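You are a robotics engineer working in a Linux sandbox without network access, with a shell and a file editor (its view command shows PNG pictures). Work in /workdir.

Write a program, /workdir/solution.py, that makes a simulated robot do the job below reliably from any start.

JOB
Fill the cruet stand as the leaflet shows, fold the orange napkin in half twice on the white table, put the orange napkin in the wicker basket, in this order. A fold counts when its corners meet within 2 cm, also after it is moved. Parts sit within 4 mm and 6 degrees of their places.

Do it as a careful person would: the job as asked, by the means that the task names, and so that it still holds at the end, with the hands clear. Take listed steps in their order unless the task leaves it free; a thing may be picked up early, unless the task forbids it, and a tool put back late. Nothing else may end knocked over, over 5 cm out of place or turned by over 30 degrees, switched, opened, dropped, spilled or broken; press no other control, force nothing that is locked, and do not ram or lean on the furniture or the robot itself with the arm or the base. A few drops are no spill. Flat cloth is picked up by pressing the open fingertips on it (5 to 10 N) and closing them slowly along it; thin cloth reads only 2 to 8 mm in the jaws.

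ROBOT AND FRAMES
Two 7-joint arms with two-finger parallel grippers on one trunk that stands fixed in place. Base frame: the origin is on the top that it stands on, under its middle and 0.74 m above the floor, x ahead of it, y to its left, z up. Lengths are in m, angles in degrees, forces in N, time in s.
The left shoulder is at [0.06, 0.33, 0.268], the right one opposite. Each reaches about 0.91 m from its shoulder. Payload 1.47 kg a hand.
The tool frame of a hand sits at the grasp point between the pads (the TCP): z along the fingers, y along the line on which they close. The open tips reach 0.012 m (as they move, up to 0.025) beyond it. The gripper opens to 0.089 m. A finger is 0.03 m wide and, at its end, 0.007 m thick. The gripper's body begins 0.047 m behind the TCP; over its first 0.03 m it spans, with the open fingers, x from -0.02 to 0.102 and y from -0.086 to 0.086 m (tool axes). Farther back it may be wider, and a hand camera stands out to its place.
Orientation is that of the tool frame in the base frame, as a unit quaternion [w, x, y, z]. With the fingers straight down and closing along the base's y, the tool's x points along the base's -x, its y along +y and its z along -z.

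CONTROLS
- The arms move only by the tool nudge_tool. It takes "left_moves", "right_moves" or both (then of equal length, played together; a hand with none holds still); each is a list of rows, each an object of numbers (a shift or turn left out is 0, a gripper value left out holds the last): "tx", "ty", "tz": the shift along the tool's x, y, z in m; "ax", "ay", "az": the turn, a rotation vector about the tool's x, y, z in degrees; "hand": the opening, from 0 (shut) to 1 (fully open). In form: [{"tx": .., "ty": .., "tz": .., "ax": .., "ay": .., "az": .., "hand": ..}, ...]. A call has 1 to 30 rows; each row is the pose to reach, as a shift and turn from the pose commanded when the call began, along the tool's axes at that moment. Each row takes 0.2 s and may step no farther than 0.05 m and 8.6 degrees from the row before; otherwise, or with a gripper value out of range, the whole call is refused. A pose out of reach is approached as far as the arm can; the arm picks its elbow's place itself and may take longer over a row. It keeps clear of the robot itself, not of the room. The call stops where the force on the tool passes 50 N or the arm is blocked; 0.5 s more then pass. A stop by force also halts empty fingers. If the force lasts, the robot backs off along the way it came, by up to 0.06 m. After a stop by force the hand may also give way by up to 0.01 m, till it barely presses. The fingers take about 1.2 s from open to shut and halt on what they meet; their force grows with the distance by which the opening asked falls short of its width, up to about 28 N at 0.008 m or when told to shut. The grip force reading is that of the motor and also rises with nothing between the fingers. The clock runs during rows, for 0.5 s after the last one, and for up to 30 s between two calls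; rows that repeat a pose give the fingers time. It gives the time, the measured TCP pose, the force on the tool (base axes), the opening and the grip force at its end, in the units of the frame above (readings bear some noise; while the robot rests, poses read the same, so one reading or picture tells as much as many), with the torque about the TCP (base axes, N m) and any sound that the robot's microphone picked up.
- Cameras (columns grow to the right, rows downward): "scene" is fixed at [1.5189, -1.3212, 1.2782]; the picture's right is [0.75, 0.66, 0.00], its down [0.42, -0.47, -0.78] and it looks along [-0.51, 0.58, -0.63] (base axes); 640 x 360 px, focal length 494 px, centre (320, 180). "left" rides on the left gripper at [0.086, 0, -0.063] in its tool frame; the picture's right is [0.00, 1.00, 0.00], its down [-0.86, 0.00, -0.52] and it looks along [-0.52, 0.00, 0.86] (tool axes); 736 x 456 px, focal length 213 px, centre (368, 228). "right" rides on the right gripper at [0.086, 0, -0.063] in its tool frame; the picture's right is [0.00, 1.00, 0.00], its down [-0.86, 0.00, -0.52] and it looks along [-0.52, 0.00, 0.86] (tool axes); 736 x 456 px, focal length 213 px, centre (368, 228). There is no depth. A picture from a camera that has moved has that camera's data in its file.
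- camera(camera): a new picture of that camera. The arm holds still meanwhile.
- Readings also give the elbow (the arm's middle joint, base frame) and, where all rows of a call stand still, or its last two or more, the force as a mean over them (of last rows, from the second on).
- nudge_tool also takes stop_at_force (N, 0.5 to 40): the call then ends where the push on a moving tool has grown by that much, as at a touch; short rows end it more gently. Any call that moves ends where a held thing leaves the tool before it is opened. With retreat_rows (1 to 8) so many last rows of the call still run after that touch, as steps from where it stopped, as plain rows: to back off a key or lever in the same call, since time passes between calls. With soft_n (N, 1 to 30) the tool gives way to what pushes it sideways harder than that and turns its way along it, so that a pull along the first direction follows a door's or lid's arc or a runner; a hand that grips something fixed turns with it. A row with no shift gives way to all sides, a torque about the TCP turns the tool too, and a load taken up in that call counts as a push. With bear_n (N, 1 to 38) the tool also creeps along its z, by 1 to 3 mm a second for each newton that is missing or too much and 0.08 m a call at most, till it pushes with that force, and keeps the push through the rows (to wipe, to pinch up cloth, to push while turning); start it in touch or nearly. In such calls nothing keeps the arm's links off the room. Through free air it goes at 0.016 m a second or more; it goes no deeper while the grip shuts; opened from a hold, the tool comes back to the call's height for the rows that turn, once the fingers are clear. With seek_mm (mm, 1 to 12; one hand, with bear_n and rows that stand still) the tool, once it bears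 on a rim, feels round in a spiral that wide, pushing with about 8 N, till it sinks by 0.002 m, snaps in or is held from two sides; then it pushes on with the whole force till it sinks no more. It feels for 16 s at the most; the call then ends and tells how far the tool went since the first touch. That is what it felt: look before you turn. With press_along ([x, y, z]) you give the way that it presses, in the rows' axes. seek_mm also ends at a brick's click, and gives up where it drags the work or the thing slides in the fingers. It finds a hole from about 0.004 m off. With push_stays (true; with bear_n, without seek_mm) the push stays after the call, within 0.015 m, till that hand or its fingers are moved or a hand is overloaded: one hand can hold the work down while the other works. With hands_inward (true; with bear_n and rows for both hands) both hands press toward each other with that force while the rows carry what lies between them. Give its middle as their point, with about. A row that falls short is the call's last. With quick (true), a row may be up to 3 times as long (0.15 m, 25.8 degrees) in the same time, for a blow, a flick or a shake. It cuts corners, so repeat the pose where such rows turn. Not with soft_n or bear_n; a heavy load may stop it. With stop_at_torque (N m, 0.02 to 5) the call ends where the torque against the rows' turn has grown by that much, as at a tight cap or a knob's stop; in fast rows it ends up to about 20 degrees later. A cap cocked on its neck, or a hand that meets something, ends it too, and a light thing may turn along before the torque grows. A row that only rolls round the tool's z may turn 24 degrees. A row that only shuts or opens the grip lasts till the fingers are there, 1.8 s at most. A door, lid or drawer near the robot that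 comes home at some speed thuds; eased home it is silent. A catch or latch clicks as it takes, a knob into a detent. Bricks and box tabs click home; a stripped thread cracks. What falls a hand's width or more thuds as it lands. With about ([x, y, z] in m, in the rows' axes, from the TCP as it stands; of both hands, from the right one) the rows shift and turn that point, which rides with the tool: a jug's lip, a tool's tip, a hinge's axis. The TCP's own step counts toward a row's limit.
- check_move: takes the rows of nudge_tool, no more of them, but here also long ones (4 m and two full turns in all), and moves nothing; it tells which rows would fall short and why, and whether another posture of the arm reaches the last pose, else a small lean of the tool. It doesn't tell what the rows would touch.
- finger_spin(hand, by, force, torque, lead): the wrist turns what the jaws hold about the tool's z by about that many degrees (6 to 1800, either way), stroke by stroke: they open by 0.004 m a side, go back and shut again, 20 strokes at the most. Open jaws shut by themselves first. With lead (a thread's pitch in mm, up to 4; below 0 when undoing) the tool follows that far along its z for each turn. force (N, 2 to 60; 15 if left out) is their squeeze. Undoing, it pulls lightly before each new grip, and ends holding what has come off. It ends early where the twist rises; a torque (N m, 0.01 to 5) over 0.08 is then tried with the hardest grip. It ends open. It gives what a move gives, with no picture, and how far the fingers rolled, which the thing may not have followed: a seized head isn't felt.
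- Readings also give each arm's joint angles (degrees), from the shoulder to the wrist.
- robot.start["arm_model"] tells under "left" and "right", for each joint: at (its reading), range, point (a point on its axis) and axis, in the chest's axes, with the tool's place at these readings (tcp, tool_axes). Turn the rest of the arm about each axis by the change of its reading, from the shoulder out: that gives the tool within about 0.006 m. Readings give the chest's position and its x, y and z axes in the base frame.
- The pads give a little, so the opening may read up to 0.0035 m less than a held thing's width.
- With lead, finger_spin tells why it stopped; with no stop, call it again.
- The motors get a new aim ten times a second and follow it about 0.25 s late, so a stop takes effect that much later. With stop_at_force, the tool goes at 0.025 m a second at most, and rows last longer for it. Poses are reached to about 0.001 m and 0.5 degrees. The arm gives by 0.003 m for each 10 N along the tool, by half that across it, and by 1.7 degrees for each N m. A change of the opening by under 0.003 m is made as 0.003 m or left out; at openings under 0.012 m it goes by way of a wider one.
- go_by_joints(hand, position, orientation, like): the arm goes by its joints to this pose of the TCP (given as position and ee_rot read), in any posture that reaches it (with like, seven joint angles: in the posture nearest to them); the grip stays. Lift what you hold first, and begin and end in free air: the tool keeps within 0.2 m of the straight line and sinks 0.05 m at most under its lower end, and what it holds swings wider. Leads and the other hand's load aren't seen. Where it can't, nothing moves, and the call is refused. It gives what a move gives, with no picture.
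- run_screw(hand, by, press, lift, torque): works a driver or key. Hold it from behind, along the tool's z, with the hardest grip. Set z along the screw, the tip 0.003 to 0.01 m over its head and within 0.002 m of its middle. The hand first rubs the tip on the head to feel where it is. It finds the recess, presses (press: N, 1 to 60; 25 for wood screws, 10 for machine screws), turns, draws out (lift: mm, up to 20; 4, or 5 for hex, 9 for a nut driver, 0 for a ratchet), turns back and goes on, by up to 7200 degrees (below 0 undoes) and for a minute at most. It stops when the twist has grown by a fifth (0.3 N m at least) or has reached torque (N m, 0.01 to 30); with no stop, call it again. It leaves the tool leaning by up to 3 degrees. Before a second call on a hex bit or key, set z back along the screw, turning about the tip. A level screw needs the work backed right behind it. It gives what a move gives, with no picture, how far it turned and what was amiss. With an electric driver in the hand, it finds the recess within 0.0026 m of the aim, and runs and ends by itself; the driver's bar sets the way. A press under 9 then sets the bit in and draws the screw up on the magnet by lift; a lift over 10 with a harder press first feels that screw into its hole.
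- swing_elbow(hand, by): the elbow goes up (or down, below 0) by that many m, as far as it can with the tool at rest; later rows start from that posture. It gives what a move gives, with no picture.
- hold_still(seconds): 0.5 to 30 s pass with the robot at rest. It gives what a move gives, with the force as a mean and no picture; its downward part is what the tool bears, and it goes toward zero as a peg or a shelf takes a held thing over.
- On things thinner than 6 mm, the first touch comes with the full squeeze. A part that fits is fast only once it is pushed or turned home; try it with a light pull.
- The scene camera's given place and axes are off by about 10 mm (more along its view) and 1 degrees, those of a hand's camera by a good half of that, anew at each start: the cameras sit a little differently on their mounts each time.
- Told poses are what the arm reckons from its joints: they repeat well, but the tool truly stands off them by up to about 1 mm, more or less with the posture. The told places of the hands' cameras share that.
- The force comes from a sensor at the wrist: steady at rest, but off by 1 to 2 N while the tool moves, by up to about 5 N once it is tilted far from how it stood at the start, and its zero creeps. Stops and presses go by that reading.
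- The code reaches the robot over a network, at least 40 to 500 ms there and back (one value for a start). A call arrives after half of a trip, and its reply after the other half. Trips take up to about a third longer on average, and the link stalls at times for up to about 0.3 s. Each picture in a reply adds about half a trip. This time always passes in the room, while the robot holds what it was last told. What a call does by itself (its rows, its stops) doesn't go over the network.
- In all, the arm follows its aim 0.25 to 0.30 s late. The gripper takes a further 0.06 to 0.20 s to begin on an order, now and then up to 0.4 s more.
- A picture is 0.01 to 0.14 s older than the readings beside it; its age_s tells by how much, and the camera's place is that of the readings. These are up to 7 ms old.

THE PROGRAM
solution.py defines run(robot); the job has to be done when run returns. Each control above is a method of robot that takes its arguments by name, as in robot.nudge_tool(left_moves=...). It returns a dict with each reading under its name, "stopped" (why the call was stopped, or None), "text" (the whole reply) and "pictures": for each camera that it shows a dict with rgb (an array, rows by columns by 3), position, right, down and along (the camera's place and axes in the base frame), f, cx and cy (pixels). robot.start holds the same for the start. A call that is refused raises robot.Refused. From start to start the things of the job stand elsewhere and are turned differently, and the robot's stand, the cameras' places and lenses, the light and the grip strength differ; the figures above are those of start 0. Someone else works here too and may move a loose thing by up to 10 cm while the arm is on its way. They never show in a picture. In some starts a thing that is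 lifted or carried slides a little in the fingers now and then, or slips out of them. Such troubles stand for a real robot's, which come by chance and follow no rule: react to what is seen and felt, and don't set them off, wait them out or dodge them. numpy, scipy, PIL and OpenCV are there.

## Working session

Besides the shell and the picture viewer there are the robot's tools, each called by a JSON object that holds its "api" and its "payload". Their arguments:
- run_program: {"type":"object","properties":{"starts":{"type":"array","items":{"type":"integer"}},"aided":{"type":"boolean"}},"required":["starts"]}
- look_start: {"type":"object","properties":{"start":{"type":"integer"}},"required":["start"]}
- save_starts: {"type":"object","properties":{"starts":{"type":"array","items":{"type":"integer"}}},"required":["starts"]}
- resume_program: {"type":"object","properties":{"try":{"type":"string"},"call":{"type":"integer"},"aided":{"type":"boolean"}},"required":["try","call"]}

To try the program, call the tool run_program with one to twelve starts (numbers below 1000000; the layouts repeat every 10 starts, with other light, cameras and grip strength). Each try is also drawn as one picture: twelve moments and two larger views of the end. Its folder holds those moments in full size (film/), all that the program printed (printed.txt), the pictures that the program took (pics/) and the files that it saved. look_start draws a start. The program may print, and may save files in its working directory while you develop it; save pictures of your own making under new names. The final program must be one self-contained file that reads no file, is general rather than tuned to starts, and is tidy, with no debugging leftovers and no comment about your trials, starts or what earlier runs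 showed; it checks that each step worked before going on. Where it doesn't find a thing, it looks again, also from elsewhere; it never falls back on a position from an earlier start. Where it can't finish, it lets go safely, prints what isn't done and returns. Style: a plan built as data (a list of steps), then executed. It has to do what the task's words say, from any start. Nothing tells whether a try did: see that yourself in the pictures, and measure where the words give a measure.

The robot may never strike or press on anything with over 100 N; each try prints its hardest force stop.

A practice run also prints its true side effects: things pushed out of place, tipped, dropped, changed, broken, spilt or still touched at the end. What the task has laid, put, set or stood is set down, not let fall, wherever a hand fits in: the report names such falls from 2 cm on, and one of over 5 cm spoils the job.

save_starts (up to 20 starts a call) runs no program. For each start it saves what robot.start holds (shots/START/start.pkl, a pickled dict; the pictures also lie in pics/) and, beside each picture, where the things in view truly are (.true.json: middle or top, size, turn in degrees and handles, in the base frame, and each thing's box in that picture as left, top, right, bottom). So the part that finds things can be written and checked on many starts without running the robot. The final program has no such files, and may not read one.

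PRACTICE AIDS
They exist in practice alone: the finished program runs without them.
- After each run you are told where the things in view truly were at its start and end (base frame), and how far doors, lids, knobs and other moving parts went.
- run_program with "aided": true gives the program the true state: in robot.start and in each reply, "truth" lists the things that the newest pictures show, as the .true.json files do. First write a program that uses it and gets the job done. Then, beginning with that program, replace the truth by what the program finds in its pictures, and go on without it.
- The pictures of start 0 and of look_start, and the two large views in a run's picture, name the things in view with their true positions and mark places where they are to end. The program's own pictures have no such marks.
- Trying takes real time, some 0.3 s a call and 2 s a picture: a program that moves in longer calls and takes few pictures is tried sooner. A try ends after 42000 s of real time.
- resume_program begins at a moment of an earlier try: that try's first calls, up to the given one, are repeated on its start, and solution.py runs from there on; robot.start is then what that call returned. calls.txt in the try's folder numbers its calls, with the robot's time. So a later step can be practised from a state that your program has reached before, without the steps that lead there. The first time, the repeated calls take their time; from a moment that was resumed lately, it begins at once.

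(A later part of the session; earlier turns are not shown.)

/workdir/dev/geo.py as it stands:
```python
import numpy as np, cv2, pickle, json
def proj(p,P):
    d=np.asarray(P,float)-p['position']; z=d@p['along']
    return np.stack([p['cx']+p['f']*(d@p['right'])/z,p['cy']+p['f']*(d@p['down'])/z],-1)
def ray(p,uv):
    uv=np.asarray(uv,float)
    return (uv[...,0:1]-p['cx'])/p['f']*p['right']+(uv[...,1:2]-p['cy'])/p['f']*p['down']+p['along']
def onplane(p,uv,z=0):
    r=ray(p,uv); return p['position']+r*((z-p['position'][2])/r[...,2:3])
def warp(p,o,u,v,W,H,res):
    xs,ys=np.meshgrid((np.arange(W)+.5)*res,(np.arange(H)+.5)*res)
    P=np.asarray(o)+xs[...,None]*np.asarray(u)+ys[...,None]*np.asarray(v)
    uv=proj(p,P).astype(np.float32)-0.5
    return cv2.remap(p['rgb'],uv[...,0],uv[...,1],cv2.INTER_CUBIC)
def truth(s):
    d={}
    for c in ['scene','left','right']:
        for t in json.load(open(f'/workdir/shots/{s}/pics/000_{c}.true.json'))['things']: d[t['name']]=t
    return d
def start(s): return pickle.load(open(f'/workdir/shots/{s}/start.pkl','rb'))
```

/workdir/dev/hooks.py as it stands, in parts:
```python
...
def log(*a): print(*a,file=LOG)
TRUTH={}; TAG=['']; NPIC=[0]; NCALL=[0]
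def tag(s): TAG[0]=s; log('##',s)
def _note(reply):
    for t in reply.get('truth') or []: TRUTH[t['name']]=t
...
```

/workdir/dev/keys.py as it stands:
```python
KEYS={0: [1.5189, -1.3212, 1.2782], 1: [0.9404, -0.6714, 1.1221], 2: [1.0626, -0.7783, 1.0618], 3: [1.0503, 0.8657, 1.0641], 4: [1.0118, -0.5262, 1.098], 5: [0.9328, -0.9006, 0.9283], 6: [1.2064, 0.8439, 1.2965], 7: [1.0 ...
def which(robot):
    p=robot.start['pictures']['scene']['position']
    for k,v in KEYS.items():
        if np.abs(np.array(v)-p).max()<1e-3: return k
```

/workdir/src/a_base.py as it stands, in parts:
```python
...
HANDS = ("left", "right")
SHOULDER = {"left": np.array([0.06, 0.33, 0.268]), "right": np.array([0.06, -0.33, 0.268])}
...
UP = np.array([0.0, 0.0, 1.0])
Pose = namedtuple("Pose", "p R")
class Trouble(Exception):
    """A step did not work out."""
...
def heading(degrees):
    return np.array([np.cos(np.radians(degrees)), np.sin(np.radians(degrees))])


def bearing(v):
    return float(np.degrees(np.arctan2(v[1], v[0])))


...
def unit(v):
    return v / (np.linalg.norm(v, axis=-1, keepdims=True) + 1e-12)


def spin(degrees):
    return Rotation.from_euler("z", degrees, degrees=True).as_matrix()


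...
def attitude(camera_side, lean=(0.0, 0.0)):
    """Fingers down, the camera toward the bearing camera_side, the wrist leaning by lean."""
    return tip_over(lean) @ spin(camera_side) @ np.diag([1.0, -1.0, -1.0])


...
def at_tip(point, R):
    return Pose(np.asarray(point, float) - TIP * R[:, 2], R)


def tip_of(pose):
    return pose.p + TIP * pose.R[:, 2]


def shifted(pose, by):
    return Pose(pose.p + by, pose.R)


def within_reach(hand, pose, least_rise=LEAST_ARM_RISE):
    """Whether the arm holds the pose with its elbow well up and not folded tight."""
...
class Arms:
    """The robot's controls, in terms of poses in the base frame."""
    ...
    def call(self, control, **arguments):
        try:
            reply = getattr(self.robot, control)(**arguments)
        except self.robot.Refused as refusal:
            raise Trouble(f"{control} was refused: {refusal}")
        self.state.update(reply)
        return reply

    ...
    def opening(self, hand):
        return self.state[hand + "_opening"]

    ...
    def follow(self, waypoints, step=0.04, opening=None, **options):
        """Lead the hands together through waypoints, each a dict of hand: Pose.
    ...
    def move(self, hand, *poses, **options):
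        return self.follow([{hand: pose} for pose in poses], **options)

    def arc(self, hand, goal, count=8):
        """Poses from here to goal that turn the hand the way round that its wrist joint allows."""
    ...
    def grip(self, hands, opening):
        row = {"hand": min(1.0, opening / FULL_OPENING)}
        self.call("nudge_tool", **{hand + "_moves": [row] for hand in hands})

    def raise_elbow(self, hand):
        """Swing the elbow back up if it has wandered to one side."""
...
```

View /workdir/view/a.png

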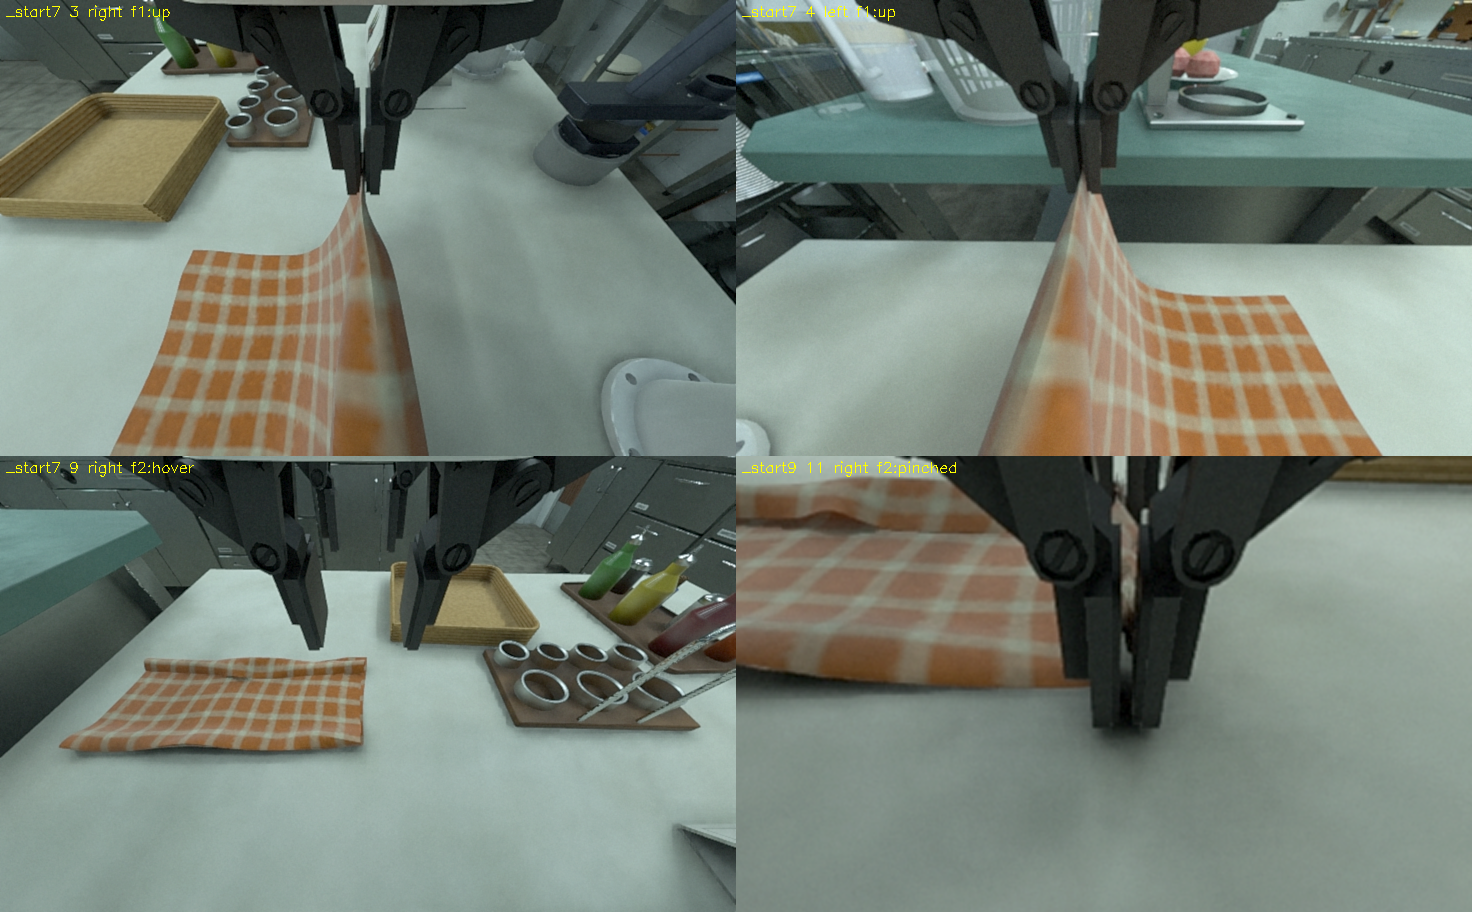

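```bash
cd /workdir; cat > dev/e8.py <<'E'
SIGN={'right':-1,'left':1}
def reaching(hand,tip,side,lean,toward,limit=40):
    for more in range(0,limit+1,2):
        pose=at_tip(tip,attitude(side,np.asarray(lean)+toward*more))
        if within_reach(hand,pose): return pose
    return None
class Line:
    def __init__(s,width,turned,splay): s.width=width; s.turned=turned; s.splay=splay
    def poses(s,middle,across,z,roll=0.0,air=True):
        v=heading(across); out={}
        for h,g in SIGN.items():
            tip=np.r_[middle+g*v*s.width/2,z]; side=across+s.turned[h]
            home=unit((SHOULDER[h]-tip)[:2])
            for r in (roll,roll*0.6,roll*0.3,0):
                P=reaching(h,tip,side,g*v*s.splay+heading(across-90)*r,home if air else v*np.sign(v@home),44 if air and r==0 else 24)
                if P is not None: break
            if P is None: raise Trouble(f'{h} cannot reach {tip}')
            out[h]=shifted(P,UP*(0.015*abs(P.R[2,0])))
        return out
def run(robot):
    k=which(robot); A=Arms(robot); _note(robot.start)
    #   slide point, op1, op2, bear, roll1, roll2, z release, full release
    V={0:(0.0,.040,.040,7,25,0,.010,0),1:(0.10,.044,.044,7,25,0,.010,1),2:(0.0,.060,.060,7,0,0,.010,1),3:(0.10,.040,.080,7,25,0,.016,0),4:(0.05,.080,.040,10,25,0,.010,1),
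       5:(0.10,.060,.050,10,25,0,.007,0),6:(0.05,.040,.060,5,0,0,.016,1),7:(0.10,.050,.080,10,25,0,.010,0),8:(0.0,.080,.044,14,25,0,.010,1),9:(0.05,.044,.040,5,25,0,.007,1)}[k]
    print(V); SIDE=0.021; BEAR=V[3]; ZS=V[6]
    def pic(s,*cs):
        for c in cs: tag(s); A.call('camera',camera=c)
        t=TRUTH['orange napkin']; log(s,'own',t['own_corners'],'out',t['corners'],t['top_z'],t['lies_open'])
        return np.array(t['own_corners'])
    def go(goal,op):
        L={h:A.arc(h,goal[h]) for h in goal}; A.follow([{h:L[h][i] for h in L} for i in range(8)],step=0.045,opening=op)
    ops=lambda: [A.opening('right'),A.opening('left')]
    def pinch(H,m,ac,op,cam):
        ext=max(0,op-0.04)*0.2
        A.follow([H.poses(m,ac,z,0,False) for z in (0.05,0.02)],opening=op)
        A.follow([H.poses(m,ac,0.005-ext,0,False)],step=0.005)
        for tries in range(3):
            now=max(ops()); n=max(2,int(now/0.006))
            rows=[{}]*3+[{'hand':float(x)} for x in np.linspace(now/0.089,min(now,0.014)/0.089,n)[1:]]+[{'hand':0.0}]
            r=A.call('nudge_tool',left_moves=rows,right_moves=rows,bear_n=BEAR)
            if not r['stopped']: break
            print('  again',ops())
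        o=[ops()]
        rows=[{'tz':-0.002},{'tz':-0.004},{'tz':-0.005},{'tz':-0.005},{'tz':-0.006},{'tz':-0.006}]
        A.call('nudge_tool',left_moves=rows,right_moves=rows); o.append(ops())
        pic(TAG[0][:2]+':pinched',*cam)
        A.follow([H.poses(m,ac,0.04,0,False)],step=0.008); o.append(ops())
        print(' pinch',o)
    def lay(H,e,ac,g,hang,roll,z,drag):
        u=heading(ac-90)*g
        A.follow([H.poses(e-u*(hang+drag),ac,hang+0.012,g*roll),H.poses(e-u*(hang+drag-0.05),ac,hang-0.015,g*roll),H.poses(e-u*0.02,ac,z+0.008,g*roll),H.poses(e,ac,z,g*roll)],step=0.02)
    def letgo(name,H,e,ac,g,roll,z,cam):
        u=heading(ac-90)*g
        A.grip(HANDS,0.022); pic(name+':open',cam)
        A.follow([H.poses(e+u*0.04*np.tan(np.radians(roll)),ac,z+0.04,g*roll),H.poses(e,ac,0.16)],step=0.02)
        return pic(name+':done','right','left')
    try:
        ty=TRUTH['white table']['top'][1]
        B=TRUTH['wicker basket inside']; b=np.array(B['top'][:2]); ac2=B['yaw']
        bx=b[0]-0.12*(abs(np.cos(np.radians(ac2)))+abs(np.sin(np.radians(ac2))))
        C=np.array(TRUTH['orange napkin']['own_corners'])[:,:2]; c=C.mean(0)
        ix=[int(np.argmax((C-c)@np.array(d))) for d in [(-1,-1),(-1,1),(1,-1),(1,1)]]; nr,nl,fr,fl=C[ix]
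        mm=lambda a,b: np.round(1000*(C[ix[a]]-C[ix[b]])).astype(int).tolist()
        ac=bearing(nl-nr+fl-fr); goal=np.array([bx-0.015-0.172,ty+0.225])
        A.follow([{h:Pose(np.r_[A.pose(h).p[:2],0.36],A.pose(h).R) for h in HANDS}])
        A.move('right',Pose(np.array([0.5,A.pose('right').p[1],0.36]),A.pose('right').R))
        off=np.array([-V[0],-V[0]*0.5]); at=lambda c,a,z: at_tip(np.r_[c+spin(a-90)[:2,:2]@off,z],attitude(a-90))
        go({'left':at(c,ac,0.22),'right':at_tip([0.5,-0.2,0.33],attitude(90))},0.07); A.raise_elbow('right'); A.raise_elbow('left')
        pic('sl:start','left')
        A.move('left',at(c,ac,0.015)); A.move('left',at(c,ac,-0.002),step=0.006)
        A.call('nudge_tool',left_moves=[{}]*3,bear_n=5); z=tip_of(A.pose('left'))[2]
        A.move('left',at(np.array([goal[0],c[1]-0.02]),90,z),step=0.02,bear_n=5); z=tip_of(A.pose('left'))[2]
        A.move('left',at(goal,90,z),step=0.02,bear_n=5)
        A.move('left',at(goal,90,0.03),at(goal+[0.08,0],90,0.25))
        C=pic('sl:done','left'); print('slide',np.round(1000*(C[:,:2].mean(0)-goal)),np.round(1000*C[:,2]),TRUTH['orange napkin']['top_z'],mm(1,0),mm(3,2),mm(2,0),mm(3,1))
        nr,nl,fr,fl=C[ix,:2]; r,l=(nr+fr)/2,(nl+fl)/2; ac=bearing(l-r); m=(l+r)/2
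        H=Line(np.linalg.norm(l-r)-2*SIDE,{'right':0,'left':0},0)
        P=H.poses(m,ac,0.2); go({'left':P['left'],'right':at_tip([0.45,ty-0.05,0.3],attitude(90))},V[1]); A.follow([P]); A.raise_elbow('right'); A.raise_elbow('left')
        tag('f1:start'); pinch(H,m,ac,V[1],['left']); hang=0.172-V[1]/2
        A.follow([H.poses(m,ac,hang+0.02)],step=0.02); C=pic('f1:up','left'); print(' hang',mm(0,2),mm(1,3))
        e=np.array([goal[0],ty+0.06]); s=e+[0,hang+0.04]
        A.follow([H.poses(m+(s-m)*t,ac*(1-t),hang+0.02,V[4]*t) for t in np.arange(1,7)/6],step=0.022); pic('f1:turned','left')
        lay(H,e,0,1,hang,V[4],ZS,0.04); C=pic('f1:laid','left'); print(' laid',mm(0,2),mm(1,3))
        C=letgo('f1',H,e,0,1,V[4],ZS,'left'); print('fold1',mm(0,2),mm(1,3),TRUTH['orange napkin']['top_z'])
        r,l=(C[ix[0],:2]+C[ix[2],:2])/2,(C[ix[1],:2]+C[ix[3],:2])/2; ac=bearing(l-r)+90
        H=Line(0.165-2*SIDE,{'right':180,'left':0},7); m=(l+r)/2-heading(ac)*0.0835
        P=H.poses(m,ac,0.2)
        go({'right':at_tip([0.36,ty-0.02,0.26],attitude(-45)),'left':at_tip([0.5,ty+0.28,0.2],attitude(45))},V[2]); go(P,V[2]); A.raise_elbow('right'); A.raise_elbow('left')
        pic('f2:hover','right'); pinch(H,m,ac,V[2],['right','left']); hang=0.172-V[2]/2
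        A.follow([H.poses(m,ac,0.09)],step=0.02); pic('f2:half','right','left')
        A.follow([H.poses(m,ac,hang+0.02)],step=0.02); C=pic('f2:up','left'); print(' hang',mm(0,1),mm(2,1),mm(3,1))
        e=np.array([bx-0.02-hang-0.04,m[1]])
        lay(H,e,90,-1,hang,V[5],ZS+0.002,0.04); C=pic('f2:laid','left'); print(' laid',mm(0,1),mm(2,1),mm(3,1))
        if V[7]:
            C=letgo('f2',H,e,90,-1,V[5],ZS+0.002,'left')
            O=np.array(TRUTH['orange napkin']['corners']); xs=np.sort(O[:,0])[:2].mean(); print('fold2',mm(0,1),mm(2,1),mm(3,1),TRUTH['orange napkin']['top_z'],'spine',xs-e[0])
            m=np.array([xs+0.014,e[1]]); tag('ca:start'); pinch(H,m,90,0.044,['right','left'])
        else:
            A.grip(HANDS,0.02); A.call('hold_still',seconds=1.0); C=pic('f2:open','left','right'); print('fold2',mm(0,1),mm(2,1),mm(3,1))
            A.grip(HANDS,0.0); print(' regrip',ops()); m=e
        A.follow([H.poses(m+[0.06,0],90,0.12),H.poses(m+[0.1,0],90,hang+0.06)],step=0.02); C=pic('ca:up','left'); print(' hang',mm(0,1),mm(2,1),mm(3,1))
        u=heading(ac2-90); e=b-u*0.07
        A.follow([H.poses(np.array([0.62,b[1]+0.05]),90,hang+0.06,-10),H.poses(e+u*(hang+0.02),ac2,hang+0.06,-25)],step=0.025); pic('ca:hang','left')
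        lay(H,e,ac2,-1,hang+0.004,25,ZS+0.008,0.016); C=pic('ca:laid','left'); print(' laid',mm(0,1),mm(2,1),mm(3,1))
        C=letgo('ca',H,e,ac2,-1,25,ZS+0.008,'left'); print('basket',mm(0,1),mm(2,1),mm(3,1),TRUTH['orange napkin']['top_z'])
    except Trouble as e:
        print('TROUBLE',TAG[0],e); pic('trouble','right','left')
E
cat src/a_base.py dev/keys.py dev/hooks.py dev/e8.py > solution.py; for k in 0 2 3 4 9; do python dev/mock.py $k 2>&1 | tail -3 | cut -c1-200; done; python dev/mock.py 7 1 | tail -3
python - <<'E'
import sys; sys.path.insert(0,'/workdir/dev')
from geo import *
for k in range(10):
    T=truth(k); B=T['wicker basket inside']; print(k,T['white table']['top'][1],B['top'][:2],B['yaw'],T['cruet stand']['centre'][:2],T['orange napkin']['centre'][:2])
E
```

```text
(0.0, 0.04, 0.04, 7, 25, 0, 0.01, 0)
slide [283. 172.] [1. 1. 1. 1.] 0.002 [1, 344, 0] [1, 344, 0] [342, -7, 0] [342, -7, 0]
TROUBLE f1:start right cannot reach [0.66706105 0.22049991 0.05      ]
 laid [-342, -14, 0] [-342, -14, 0]
fold1 [-342, -14, 0] [-342, -14, 0] 0.002
TROUBLE f1:done right cannot reach [0.768229   0.25136096 0.2       ]
(0.1, 0.04, 0.08, 7, 25, 0, 0.016, 0)
slide [253. 158.] [1. 1. 1. 1.] 0.002 [-36, 342, 0] [-36, 341, 0] [341, 30, 0] [341, 29, 0]
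TROUBLE sl:done right cannot reach [0.66529844 0.40788428 0.2       ]
(0.05, 0.08, 0.04, 10, 25, 0, 0.01, 1)
slide [270. 173.] [1. 1. 1. 1.] 0.002 [18, 344, 0] [18, 344, 0] [341, -24, 0] [341, -24, 0]
TROUBLE sl:done right cannot reach [0.64359734 0.37197131 0.2       ]
 laid [-340, 33, 0] [-340, 33, 0]
fold1 [-340, 33, 0] [-340, 33, 0] 0.002
TROUBLE f1:done right cannot reach [0.75958521 0.22804019 0.2       ]
 hang [15, -343, 0] [357, -334, 0] [342, 9, 0]
 laid [15, -343, 0] [357, -334, 0] [342, 9, 0]
basket [15, -343, 0] [357, -334, 0] [342, 9, 0] 0.002
0 -0.025 [0.7, 0.006] 94.0 [0.485, -0.145] [0.663, 0.375]
1 0.075 [0.693, 0.087] 91.0 [0.485, -0.045] [0.612, 0.437]
2 -0.125 [0.699, -0.117] 88.0 [0.485, -0.249] [0.619, 0.246]
3 0.175 [0.71, 0.126] 93.0 [0.466, 0.052] [0.645, 0.561]
4 0.125 [0.699, 0.159] 95.0 [0.485, 0.005] [0.647, 0.527]
5 0.025 [0.706, -0.007] 98.0 [0.485, -0.095] [0.665, 0.389]
6 -0.025 [0.693, -0.042] 92.0 [0.485, -0.145] [0.582, 0.348]
7 -0.025 [0.694, -0.009] 88.0 [0.485, -0.145] [0.653, 0.349]
8 -0.125 [0.697, -0.11] 100.0 [0.472, -0.242] [0.638, 0.286]
9 -0.125 [0.706, -0.089] 88.0 [0.464, -0.236] [0.611, 0.243]
```

```bash
cd /workdir; cat > dev/mock8.py <<'E'
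import sys; sys.path.insert(0,'/workdir/dev')
from mock import *
import copy
os.makedirs('/tmp/mock',exist_ok=True); os.chdir('/tmp/mock')
import solution as S
class M(Mock):
    def camera(s,camera):
        T={t['name']:t for t in copy.deepcopy(s.start['truth'])}; N=T['orange napkin']; ty=T['white table']['top'][1]; B=T['wicker basket inside']; a=np.radians(B['yaw'])
        gx=B['top'][0]-0.12*(abs(np.cos(a))+abs(np.sin(a)))-0.187
        C=np.array(N['own_corners']); sg=np.sign(C[:,:2]-C[:,:2].mean(0)); t=S.TAG[0]
        if t=='sl:done': C[:,:2]=[gx,ty+0.225]+sg*0.1715
        if t=='f1:done': C[:,0]=gx+sg[:,1]*0.1715; C[:,1]=ty+0.21
        if t=='f2:done': N['corners']=[[gx-0.05,0,0]]*4
        N['own_corners']=C.tolist()
        return {'pictures':{camera:s.start['pictures'][camera]},'truth':list(T.values())}
for k in range(10): S.run(M(k))
E
python dev/mock8.py | grep -E "TROUBLE|^\(|Error|basket" | cut -c1-120
```

```text
(0.0, 0.04, 0.04, 7, 25, 0, 0.01, 0)
basket [-1, -344, 0] [341, -351, 0] [342, -7, 0] 0.002
(0.1, 0.044, 0.044, 7, 25, 0, 0.01, 1)
basket [26, -343, 0] [367, -323, 0] [341, 20, 0] 0.002
(0.0, 0.06, 0.06, 7, 0, 0, 0.01, 1)
basket [21, -343, 0] [363, -329, 0] [342, 14, 0] 0.002
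(0.1, 0.04, 0.08, 7, 25, 0, 0.016, 0)
basket [36, -342, 0] [377, -312, 0] [341, 29, 0] 0.002
(0.05, 0.08, 0.04, 10, 25, 0, 0.01, 1)
basket [-18, -344, 0] [323, -368, 0] [341, -24, 0] 0.002
(0.1, 0.06, 0.05, 10, 25, 0, 0.007, 0)
basket [-13, -344, 0] [329, -363, 0] [341, -20, 0] 0.002
(0.05, 0.04, 0.06, 5, 0, 0, 0.016, 1)
basket [77, -335, 0] [412, -265, 0] [335, 70, 0] 0.002
(0.1, 0.05, 0.08, 10, 25, 0, 0.01, 0)
basket [15, -343, 0] [357, -334, 0] [342, 9, 0] 0.002
(0.0, 0.08, 0.044, 14, 25, 0, 0.01, 1)
basket [-11, -344, 0] [331, -361, 0] [341, -18, 0] 0.002
(0.05, 0.044, 0.04, 5, 25, 0, 0.007, 1)
basket [-26, -343, 0] [314, -376, 0] [340, -33, 0] 0.002
```

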